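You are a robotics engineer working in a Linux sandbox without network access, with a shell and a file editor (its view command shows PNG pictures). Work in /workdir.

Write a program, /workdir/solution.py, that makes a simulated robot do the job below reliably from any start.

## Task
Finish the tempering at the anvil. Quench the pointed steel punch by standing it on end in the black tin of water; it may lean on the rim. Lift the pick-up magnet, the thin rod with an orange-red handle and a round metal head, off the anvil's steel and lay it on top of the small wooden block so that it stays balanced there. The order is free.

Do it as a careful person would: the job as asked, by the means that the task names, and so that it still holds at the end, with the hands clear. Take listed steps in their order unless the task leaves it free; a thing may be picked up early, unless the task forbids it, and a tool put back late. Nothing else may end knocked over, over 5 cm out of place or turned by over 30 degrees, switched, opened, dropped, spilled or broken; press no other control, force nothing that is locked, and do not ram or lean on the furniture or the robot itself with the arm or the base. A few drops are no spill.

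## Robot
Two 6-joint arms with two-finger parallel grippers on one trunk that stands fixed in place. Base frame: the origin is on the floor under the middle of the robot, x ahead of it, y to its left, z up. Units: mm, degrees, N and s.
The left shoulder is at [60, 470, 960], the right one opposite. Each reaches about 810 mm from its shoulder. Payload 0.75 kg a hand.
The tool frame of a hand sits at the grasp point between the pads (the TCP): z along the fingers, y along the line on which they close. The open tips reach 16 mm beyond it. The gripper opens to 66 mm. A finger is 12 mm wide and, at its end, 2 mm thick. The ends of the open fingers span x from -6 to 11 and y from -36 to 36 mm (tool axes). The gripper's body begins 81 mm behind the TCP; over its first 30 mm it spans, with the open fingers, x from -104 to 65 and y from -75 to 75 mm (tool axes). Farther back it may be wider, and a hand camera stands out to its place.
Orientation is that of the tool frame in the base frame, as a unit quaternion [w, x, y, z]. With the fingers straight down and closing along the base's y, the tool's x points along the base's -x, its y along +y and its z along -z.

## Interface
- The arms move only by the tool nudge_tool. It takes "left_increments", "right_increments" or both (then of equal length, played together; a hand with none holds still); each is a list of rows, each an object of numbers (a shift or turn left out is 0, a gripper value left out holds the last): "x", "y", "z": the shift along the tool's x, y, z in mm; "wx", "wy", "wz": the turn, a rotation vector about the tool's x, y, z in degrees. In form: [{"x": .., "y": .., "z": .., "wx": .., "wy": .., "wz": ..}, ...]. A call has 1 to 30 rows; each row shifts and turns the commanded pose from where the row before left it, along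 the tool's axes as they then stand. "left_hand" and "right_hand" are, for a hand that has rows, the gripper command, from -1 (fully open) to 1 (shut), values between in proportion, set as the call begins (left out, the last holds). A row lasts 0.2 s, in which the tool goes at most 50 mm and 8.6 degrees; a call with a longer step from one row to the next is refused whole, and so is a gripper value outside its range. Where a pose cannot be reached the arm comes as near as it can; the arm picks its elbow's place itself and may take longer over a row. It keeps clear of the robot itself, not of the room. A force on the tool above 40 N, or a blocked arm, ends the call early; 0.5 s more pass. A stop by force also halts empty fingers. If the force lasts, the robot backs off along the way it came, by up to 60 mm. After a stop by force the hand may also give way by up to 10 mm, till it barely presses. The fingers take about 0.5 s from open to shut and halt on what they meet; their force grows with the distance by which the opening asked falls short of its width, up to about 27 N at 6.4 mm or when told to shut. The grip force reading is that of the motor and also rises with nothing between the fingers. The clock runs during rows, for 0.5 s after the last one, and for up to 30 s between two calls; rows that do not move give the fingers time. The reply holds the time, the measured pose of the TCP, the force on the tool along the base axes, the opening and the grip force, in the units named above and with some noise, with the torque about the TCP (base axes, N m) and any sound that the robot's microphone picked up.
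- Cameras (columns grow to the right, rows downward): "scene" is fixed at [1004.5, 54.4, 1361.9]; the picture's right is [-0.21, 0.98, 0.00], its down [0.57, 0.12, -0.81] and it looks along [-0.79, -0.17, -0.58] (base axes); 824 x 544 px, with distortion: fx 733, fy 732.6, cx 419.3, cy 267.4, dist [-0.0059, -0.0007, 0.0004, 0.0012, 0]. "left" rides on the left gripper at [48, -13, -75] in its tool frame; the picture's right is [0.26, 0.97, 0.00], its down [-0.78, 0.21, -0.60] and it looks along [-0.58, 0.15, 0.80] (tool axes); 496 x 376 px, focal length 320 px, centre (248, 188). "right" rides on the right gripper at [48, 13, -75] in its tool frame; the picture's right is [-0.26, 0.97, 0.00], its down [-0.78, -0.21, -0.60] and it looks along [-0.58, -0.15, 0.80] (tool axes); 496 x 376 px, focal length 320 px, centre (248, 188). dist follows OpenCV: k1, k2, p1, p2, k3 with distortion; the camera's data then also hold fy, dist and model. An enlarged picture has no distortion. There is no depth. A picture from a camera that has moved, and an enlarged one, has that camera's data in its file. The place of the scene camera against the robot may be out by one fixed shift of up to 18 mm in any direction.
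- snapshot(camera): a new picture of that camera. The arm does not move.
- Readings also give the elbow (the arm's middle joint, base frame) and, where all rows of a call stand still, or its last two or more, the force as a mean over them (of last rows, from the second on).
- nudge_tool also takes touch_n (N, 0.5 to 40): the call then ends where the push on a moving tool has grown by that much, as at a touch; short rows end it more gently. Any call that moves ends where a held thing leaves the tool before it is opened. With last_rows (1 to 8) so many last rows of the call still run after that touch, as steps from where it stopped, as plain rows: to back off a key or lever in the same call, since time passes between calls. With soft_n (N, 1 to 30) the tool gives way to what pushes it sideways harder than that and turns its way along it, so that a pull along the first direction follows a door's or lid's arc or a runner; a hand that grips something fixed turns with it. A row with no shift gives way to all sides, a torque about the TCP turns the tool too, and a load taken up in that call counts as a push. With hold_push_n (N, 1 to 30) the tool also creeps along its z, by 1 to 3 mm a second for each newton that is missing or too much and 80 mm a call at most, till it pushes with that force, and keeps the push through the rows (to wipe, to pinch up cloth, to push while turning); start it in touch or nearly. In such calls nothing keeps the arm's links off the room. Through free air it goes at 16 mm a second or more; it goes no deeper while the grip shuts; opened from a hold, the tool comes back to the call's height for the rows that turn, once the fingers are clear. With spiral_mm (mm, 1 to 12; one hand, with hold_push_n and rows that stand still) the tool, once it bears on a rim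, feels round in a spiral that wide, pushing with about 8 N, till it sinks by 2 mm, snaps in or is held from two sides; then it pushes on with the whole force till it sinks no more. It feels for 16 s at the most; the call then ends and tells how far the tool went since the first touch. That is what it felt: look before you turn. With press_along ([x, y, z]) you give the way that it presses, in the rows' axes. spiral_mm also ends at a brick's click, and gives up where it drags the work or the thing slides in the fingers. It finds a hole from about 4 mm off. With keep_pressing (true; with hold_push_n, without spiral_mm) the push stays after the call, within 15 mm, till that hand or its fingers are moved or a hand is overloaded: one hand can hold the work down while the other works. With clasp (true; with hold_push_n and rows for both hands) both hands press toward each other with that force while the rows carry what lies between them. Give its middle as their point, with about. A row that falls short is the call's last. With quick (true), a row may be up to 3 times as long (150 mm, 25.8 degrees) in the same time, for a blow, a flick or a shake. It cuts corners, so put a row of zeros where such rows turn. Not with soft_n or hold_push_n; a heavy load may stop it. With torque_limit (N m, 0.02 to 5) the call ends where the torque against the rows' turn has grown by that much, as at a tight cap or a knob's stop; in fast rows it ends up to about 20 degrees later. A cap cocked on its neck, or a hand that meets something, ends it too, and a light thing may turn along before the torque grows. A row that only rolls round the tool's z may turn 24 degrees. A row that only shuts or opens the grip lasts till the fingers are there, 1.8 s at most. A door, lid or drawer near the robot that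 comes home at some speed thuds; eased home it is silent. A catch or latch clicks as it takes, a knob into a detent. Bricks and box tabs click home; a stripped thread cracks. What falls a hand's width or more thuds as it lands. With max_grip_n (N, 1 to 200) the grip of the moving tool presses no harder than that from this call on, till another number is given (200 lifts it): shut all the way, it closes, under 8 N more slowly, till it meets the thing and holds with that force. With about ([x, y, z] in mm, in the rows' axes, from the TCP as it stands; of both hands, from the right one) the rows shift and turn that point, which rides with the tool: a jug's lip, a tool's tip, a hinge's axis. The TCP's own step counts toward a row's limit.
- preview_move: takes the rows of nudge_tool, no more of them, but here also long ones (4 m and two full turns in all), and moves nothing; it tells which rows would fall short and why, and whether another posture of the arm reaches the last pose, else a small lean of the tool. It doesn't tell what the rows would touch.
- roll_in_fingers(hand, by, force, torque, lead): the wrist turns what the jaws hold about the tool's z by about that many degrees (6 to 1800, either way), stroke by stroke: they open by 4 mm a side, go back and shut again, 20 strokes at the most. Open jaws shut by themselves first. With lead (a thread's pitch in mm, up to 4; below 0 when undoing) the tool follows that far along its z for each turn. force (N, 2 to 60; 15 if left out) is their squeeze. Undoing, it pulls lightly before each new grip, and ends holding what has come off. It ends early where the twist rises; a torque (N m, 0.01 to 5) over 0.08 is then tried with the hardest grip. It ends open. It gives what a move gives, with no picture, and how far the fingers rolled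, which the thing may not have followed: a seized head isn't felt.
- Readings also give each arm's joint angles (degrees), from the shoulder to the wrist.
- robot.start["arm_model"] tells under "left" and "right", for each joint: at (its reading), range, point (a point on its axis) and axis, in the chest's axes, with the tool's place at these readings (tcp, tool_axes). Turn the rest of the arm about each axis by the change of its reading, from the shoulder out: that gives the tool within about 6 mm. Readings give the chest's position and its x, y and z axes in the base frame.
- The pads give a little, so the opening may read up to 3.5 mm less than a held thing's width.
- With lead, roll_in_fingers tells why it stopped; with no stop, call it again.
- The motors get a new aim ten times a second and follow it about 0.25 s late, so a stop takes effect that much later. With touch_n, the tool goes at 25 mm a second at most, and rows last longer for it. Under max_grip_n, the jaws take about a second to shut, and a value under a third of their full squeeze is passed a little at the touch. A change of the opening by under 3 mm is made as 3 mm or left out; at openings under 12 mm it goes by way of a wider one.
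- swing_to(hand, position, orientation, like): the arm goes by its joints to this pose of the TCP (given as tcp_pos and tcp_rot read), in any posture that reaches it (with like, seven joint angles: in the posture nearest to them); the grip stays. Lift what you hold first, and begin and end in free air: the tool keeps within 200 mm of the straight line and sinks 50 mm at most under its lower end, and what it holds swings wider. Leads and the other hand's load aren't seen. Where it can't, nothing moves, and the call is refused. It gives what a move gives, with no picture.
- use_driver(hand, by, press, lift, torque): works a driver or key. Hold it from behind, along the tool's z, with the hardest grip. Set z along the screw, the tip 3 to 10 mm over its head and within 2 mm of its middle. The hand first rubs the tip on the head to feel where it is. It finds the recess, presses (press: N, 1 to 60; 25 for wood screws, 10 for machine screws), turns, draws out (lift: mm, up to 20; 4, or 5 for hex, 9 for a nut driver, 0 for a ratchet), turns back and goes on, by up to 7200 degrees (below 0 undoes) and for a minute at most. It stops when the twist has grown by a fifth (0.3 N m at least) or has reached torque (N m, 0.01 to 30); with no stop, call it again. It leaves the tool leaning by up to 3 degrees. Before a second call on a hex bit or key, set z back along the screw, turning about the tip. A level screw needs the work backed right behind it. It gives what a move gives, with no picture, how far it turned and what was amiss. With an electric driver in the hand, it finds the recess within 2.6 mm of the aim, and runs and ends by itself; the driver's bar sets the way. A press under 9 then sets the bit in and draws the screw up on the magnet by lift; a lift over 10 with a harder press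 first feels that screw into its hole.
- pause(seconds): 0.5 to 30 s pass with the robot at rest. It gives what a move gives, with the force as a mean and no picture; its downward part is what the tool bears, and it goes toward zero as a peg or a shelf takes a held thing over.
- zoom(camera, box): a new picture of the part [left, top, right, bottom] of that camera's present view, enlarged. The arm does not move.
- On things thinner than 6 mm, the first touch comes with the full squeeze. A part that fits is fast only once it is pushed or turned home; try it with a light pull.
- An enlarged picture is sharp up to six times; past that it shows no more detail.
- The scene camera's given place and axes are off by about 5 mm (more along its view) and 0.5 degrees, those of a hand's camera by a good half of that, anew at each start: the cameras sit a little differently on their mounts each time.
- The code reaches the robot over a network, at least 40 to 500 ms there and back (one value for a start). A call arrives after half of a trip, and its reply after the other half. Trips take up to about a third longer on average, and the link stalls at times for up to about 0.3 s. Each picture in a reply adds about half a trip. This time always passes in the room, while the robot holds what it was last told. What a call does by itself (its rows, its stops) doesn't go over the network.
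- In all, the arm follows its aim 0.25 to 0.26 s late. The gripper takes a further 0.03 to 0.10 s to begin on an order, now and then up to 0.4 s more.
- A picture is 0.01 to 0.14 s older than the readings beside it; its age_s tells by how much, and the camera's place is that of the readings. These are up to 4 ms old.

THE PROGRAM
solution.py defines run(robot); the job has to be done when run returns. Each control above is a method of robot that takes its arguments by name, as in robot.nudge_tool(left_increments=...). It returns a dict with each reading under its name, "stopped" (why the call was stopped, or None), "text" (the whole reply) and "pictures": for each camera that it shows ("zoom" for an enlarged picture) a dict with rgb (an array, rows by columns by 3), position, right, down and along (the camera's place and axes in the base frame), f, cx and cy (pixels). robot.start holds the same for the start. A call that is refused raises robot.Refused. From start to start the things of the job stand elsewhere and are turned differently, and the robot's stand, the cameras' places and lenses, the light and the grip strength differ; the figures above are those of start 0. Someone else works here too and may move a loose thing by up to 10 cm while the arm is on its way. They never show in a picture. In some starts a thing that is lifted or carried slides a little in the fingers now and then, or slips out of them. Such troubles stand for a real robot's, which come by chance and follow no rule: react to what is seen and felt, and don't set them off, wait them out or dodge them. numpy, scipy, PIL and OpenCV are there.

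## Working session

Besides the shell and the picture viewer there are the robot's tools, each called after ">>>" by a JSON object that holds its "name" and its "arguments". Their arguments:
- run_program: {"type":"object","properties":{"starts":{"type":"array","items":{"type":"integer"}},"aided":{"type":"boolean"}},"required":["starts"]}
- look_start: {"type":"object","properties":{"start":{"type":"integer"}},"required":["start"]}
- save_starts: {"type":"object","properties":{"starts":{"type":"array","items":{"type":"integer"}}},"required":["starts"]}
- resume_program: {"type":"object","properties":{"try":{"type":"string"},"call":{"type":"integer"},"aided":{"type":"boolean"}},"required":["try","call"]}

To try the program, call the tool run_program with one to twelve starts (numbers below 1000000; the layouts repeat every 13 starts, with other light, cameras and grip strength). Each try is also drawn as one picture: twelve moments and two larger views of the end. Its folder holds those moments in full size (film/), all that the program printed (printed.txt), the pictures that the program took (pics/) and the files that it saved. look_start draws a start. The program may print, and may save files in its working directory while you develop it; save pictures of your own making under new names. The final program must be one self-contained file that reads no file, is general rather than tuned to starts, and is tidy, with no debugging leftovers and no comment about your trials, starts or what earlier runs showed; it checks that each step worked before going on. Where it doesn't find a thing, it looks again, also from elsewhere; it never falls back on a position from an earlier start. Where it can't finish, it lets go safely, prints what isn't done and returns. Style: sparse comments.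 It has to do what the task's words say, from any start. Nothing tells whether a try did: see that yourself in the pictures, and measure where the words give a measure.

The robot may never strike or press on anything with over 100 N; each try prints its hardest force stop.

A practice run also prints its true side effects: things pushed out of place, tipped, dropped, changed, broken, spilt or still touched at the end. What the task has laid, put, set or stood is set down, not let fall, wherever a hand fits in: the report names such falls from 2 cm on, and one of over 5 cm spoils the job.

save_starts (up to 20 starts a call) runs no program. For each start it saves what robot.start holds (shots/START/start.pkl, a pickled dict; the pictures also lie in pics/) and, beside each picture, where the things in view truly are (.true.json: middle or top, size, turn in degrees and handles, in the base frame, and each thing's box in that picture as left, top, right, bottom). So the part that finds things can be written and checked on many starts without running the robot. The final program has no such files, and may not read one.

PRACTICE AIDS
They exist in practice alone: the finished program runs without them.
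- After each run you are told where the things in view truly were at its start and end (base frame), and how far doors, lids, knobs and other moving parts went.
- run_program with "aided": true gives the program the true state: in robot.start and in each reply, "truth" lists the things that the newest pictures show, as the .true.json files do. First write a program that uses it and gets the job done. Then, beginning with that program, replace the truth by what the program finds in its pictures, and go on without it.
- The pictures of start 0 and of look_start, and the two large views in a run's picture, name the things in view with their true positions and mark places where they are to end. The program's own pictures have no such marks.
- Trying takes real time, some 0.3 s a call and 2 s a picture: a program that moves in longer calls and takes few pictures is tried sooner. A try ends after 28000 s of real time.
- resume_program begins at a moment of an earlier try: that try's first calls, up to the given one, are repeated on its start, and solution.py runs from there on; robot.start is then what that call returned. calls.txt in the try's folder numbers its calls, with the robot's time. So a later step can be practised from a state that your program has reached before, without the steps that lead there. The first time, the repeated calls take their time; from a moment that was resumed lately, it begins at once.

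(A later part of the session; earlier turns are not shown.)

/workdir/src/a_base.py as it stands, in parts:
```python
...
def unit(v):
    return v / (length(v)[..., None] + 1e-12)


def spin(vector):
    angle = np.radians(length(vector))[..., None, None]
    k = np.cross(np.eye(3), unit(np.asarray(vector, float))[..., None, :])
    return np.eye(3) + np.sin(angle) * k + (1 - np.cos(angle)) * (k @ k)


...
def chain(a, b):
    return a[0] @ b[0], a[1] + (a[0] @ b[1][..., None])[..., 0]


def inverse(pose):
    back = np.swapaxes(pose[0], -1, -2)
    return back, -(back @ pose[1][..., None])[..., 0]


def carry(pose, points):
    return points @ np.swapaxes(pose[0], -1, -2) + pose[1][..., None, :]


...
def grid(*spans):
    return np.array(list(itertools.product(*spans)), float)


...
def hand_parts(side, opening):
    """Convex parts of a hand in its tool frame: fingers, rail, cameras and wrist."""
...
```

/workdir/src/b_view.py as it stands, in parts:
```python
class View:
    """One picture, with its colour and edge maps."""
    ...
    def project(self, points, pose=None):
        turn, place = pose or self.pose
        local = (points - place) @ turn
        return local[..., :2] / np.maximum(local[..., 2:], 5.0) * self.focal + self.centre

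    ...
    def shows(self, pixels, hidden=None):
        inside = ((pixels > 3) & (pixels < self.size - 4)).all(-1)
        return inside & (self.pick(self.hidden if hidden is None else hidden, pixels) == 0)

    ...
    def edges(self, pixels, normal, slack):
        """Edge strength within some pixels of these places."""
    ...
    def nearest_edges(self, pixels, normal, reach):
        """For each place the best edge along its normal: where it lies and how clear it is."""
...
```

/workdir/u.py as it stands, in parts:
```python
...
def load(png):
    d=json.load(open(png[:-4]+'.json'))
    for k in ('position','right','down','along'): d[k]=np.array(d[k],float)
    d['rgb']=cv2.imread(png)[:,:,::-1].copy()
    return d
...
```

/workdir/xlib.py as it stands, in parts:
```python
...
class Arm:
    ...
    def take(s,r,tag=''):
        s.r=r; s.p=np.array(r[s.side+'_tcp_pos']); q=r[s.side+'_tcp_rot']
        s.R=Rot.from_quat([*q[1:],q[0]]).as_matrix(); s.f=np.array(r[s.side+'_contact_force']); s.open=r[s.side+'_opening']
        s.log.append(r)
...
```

```bash
cd /workdir; python3 - <<'EOF'
import pickle
exec(open('src/a_base.py').read()); exec(open('old/src1/b_view.py').read())
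tiles=[]
for st in (0,1,8,10):
    log=pickle.load(open(f'runs/008_start{st}/log.pkl','rb')); row=[]
    for side in ('left','right'):
        ims=[]
        for r in log[3:]:
            if 'qc' in r: last=r
            if side in r['pictures']:
                pic=r['pictures'][side]; ims.append(pic['rgb'].astype(float)); q=last[side+'_tcp_rot']; tool=(Rotation.from_quat([*q[1:],q[0]]).as_matrix(),np.array(last[side+'_tcp_pos'])); v=View(pic)
        im=np.clip(np.mean(ims,0)*2.2,0,255).astype(np.uint8)
        for part in hand_parts(side,66)[:2]:
            for u in v.project(carry(tool,part[:12])): cv2.circle(im,(int(round(u[0])),int(round(u[1]))),1,(0,255,0),-1)
        row.append(im[40:300]); 
        if st==0: m=chain(inverse(tool),v.given); print(side,m[1].round(2),m[0].round(3).tolist())
    tiles.append(np.hstack(row))
cv2.imwrite('v/a.png',np.vstack(tiles)[:,:,::-1])
EOF
```

```text
left [ 48.8  -12.68 -75.4 ] [[0.256, -0.776, -0.576], [0.967, 0.207, 0.151], [0.002, -0.596, 0.803]]
right [ 48.9   12.56 -74.49] [[-0.254, -0.776, -0.577], [0.967, -0.204, -0.153], [0.001, -0.597, 0.802]]
```

View /workdir/v/a.png

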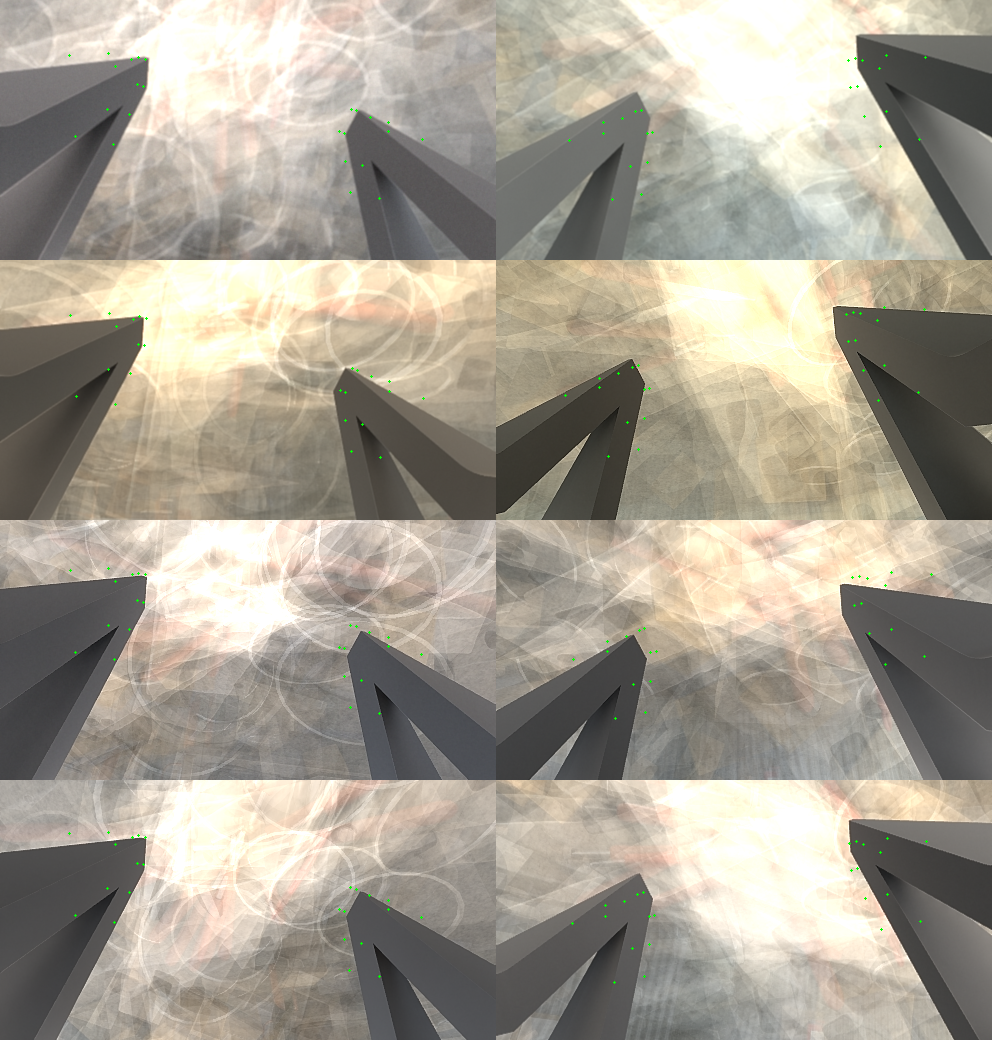

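```bash
cd /workdir; cat > t_finger.py <<'EOF'
import pickle,sys
exec(open('src/a_base.py').read()); exec(open('old/src1/b_view.py').read())
from scipy.optimize import least_squares
np.set_printoptions(precision=2,suppress=True,linewidth=160)
def tool_of(r,side):
    q=r[side+'_tcp_rot']; return Rotation.from_quat([*q[1:],q[0]]).as_matrix(),np.array(r[side+'_tcp_pos'])
log=pickle.load(open('runs/008_start1/log.pkl','rb')); v=View(log[0]['pictures']['left']); m=chain(inverse(tool_of(log[0],'left')),v.given)
def proj(c,p):
    l=(p-c[1][...,None,:])@c[0]; return l[...,:2]/l[...,2:]*v.focal+v.centre
pts=np.array([[(0,113),(143,98),(143,121),(68,300)],[(496,228),(346,148),(334,172),(355,300)]],float)
def poly(M,op=66): return [(M+[0,op/2,0])*[1,s,1] for s in (-1,1)]
def f(x):
    M=x.reshape(4,3); r=[]
    for P,t in zip(poly(M),pts):
        u=proj(m,P); r+=[*(u[1:3]-t[1:3]).ravel()]
        for a,b in((0,1),(3,2)): n=unit(t[a]-t[b])[::-1]*[1,-1]; r.append((u[a]-t[b])@n)
    return np.r_[r,(M[[0,3],2]+14)*3,(M[1:3,2]-16)*.5,(M-M0).ravel()*.02]
M0=np.array([[-14,17,-14],[-4,1,16],[7,0,16],[14,3,-14.]]); M=least_squares(f,M0.ravel()).x.reshape(4,3); print(M)
def samples(M,op=66):
    t=np.linspace(.08,.92,12)[:,None]
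    return np.vstack([P[k]+(t if k!=1 else t[1:-1:2])*(P[k+1]-P[k]) for P in poly(M,op) for k in range(3)])
def normals(c,M):
    out=[]
    for P in poly(M):
        u=proj(c,P)
        for k in range(3): out+=[unit(u[k+1]-u[k])[::-1]*[1,-1]]*(12 if k!=1 else 5)
    return np.array(out)
V=[]
for i in range(53):
    r=pickle.load(open(f'shots/{i}/start.pkl','rb'))
    for s in('left','right'):
        w=View(r['pictures'][s]); w.m=chain(inverse(tool_of(r,s)),w.given); w.id=(i,s); w.op=r[s+'_opening']; V.append(w)
cam=lambda w,e: chain(w.m,(spin(e[...,3:]),e[...,:3]))
sig=np.array([3,3,3,.4,.4,.4])
def fit(w,M,coarse):
    P=samples(M); N=normals(w.m,M)
    if coarse:
        E=np.pad(grid(np.arange(-10,10.1,.7),np.arange(-10,10.1,.7),np.arange(-9,9.1,1.5)),((0,0),(0,3))); u=proj(cam(w,E),P)
        s=(w.edges(u,N,3)*w.shows(u)).mean(1)-0.003*((E/sig)**2).sum(1); w.e=E[np.argmax(s)]
    for reach in (4,3,2):
        u=proj(cam(w,w.e),P); tgt,c=w.nearest_edges(u,N,reach); c=c*w.shows(u)
        for _ in range(2):
            R=((proj(cam(w,w.e+np.vstack([np.zeros(6),np.eye(6)*1e-3])),P)-tgt)*N).sum(-1); r=R[0]; J=(R[1:]-r).T/1e-3; W=c/(1+(r/(.4*reach))**2)
            w.e=w.e-np.linalg.solve(J.T@(W[:,None]*J)+np.diag(sig**-2),J.T@(W*r)+w.e/sig**2)
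    w.tgt,w.W,w.N=tgt,W,N; w.ok=(c*(abs(r)<.8)).mean()
for it in range(6):
    for w in V: fit(w,M,it in(0,2,4))
    G=[w for w in V if w.ok>np.percentile([w.ok for w in V],25)]
    H=np.diag([.05,.05,100, .05,.05,1, .05,.05,1, .05,.05,100.]); g=np.zeros(12)
    for w in G:
        res=lambda M,e: ((proj(cam(w,e),samples(M))-w.tgt)*w.N).sum(-1)
        r=res(M,w.e); J=np.stack([res(M+d.reshape(4,3)*1e-3,w.e)-r for d in np.eye(12)],1)/1e-3; K=(res(M,w.e+np.eye(6)*1e-3)-r).T/1e-3
        A=np.linalg.inv(K.T@(w.W[:,None]*K)+np.diag(sig**-2)); B=K.T@(w.W[:,None]*J); b=K.T@(w.W*r)+w.e/sig**2
        H+=J.T@(w.W[:,None]*J)-B.T@A@B; g+=J.T@(w.W*r)-B.T@A@b
    M=M-np.linalg.solve(H,g).reshape(4,3); E=np.array([w.e for w in G]); print(M.ravel(),'ok',np.percentile([w.ok for w in V],[0,5,25,50,90]),'\n   mean',E.mean(0),'std',E.std(0))
V.sort(key=lambda w:w.ok); tiles=[]
for w in V[:6]+V[-3:]:
    im=np.clip(pickle.load(open(f'shots/{w.id[0]}/start.pkl','rb'))['pictures'][w.id[1]]['rgb']*1.8,0,255).astype(np.uint8)
    for u in proj(cam(w,w.e),samples(M)): cv2.circle(im,(int(round(u[0])),int(round(u[1]))),1,(0,255,0),-1)
    tiles.append(im[40:300]); print(w.id,w.e,round(w.ok,2))
cv2.imwrite('v/a.png',np.vstack([np.hstack(tiles[k:k+3]) for k in(0,3,6)])[:,:,::-1])
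for st in (0,1,8,10):
    log=pickle.load(open(f'runs/008_start{st}/log.pkl','rb'))
    for s in('left','right'):
        E=[]
        for r in log[3:]:
            if s in r['pictures']:
                w=View(r['pictures'][s]); w.m=chain(inverse(tool_of(log[0],s)),View(log[0]['pictures'][s]).given); fit(w,M,True); E.append(w.e)
        print(st,s,np.median(E,0),np.std(E,0))
EOF
time python3 t_finger.py
```

```text
[[ 12.82  12.95 -14.  ]
 [  4.23   1.44  20.41]
 [ -4.41   0.94  19.89]
 [-16.04   2.2  -14.  ]]
[ 13.76  14.84 -14.     6.57   1.54  19.36  -3.32   1.22  18.75 -14.44   3.48 -14.  ] ok [0.32 0.45 0.53 0.57 0.66] 
   mean [-0.35  0.22  2.83 -0.29 -0.04 -0.09] std [1.65 1.84 3.31 0.15 0.1  0.34]
[ 14.54  16.53 -13.99   8.09   1.16  18.93  -2.82   0.79  17.99 -13.81   3.58 -14.01] ok [0.1  0.21 0.26 0.29 0.41] 
   mean [-0.26  1.18 -0.05  0.11 -0.03  0.04] std [1.71 1.93 3.24 0.08 0.1  0.25]
[ 13.66  15.05 -14.01   6.99   1.2   18.58  -3.41   0.91  17.9  -14.38   3.78 -14.01] ok [0.49 0.54 0.64 0.68 0.77] 
   mean [-0.19 -1.74  1.04 -0.03 -0.06 -0.05] std [1.71 1.89 3.08 0.13 0.12 0.2 ]
[ 13.83  14.13 -14.01   7.11   0.89  18.07  -3.13   0.65  17.44 -13.77   3.41 -14.02] ok [0.29 0.37 0.63 0.83 0.93] 
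   mean [-0.04 -0.13 -0.09  0.04 -0.04 -0.08] std [1.59 1.93 3.21 0.12 0.1  0.19]
[ 14.14  13.97 -14.01   7.61   0.75  17.52  -2.58   0.51  16.84 -13.01   3.23 -14.02] ok [0.71 0.74 0.83 0.87 0.95] 
   mean [-0.17  0.02  0.53  0.01 -0.05 -0.05] std [1.64 1.98 3.37 0.13 0.1  0.23]
[ 14.24  13.66 -14.01   7.88   0.56  16.91  -2.28   0.33  16.27 -12.49   2.98 -14.03] ok [0.68 0.74 0.83 0.87 0.95] 
   mean [-0.16 -0.11  0.22  0.02 -0.05 -0.05] std [1.62 1.98 3.38 0.13 0.1  0.23]
(18, 'left') [ 1.12  1.55 -0.43  0.12 -0.09 -0.05] 0.68
(45, 'right') [-1.28  1.9  -3.16 -0.03 -0.06  0.16] 0.7
(39, 'left') [-2.19 -1.87  1.77  0.15 -0.03 -0.16] 0.71
(11, 'right') [-0.14  0.68 -3.16  0.1  -0.07  0.08] 0.72
(49, 'right') [ 0.5   3.52 -1.78 -0.36  0.16  0.11] 0.73
(50, 'left') [ 2.27 -1.16 -5.2  -0.07  0.08 -0.01] 0.74
(4, 'left') [ 2.4  -0.11 -0.71  0.06 -0.08  0.04] 0.96
(28, 'left') [ 2.57 -4.21  4.81 -0.02  0.11  0.  ] 0.96
(7, 'left') [ 0.08 -2.22  1.6  -0.12 -0.02 -0.22] 0.97
0 left [-1.45 -1.76  0.93 -0.02 -0.08 -0.06] [0.2  0.24 0.29 0.1  0.08 0.11]
0 right [-2.34  3.43  3.87 -0.26 -0.03  0.21] [0.24 0.18 0.23 0.08 0.08 0.09]
1 left [ 1.47 -0.18 -3.09  0.05  0.04 -0.15] [0.22 0.14 0.21 0.06 0.08 0.1 ]
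1 right [ 2.08  2.46 -4.06 -0.02 -0.06  0.25] [0.12 0.09 0.11 0.06 0.05 0.03]
8 left [-0.98 -2.38  3.37  0.05 -0.03 -0.42] [0.56 0.21 2.24 0.05 0.08 0.12]
8 right [ 1.   -2.85 -1.6   0.06 -0.01 -0.  ] [0.15 0.11 0.12 0.05 0.05 0.07]
10 left [-0.94 -2.31  2.65  0.01 -0.06 -0.13] [0.12 0.09 0.13 0.04 0.04 0.05]
10 right [ 0.43  5.22 -0.14 -0.13  0.14  0.06] [0.13 0.13 0.14 0.08 0.05 0.07]
real	0m45.578s
user	0m43.175s
sys	0m2.706s
```

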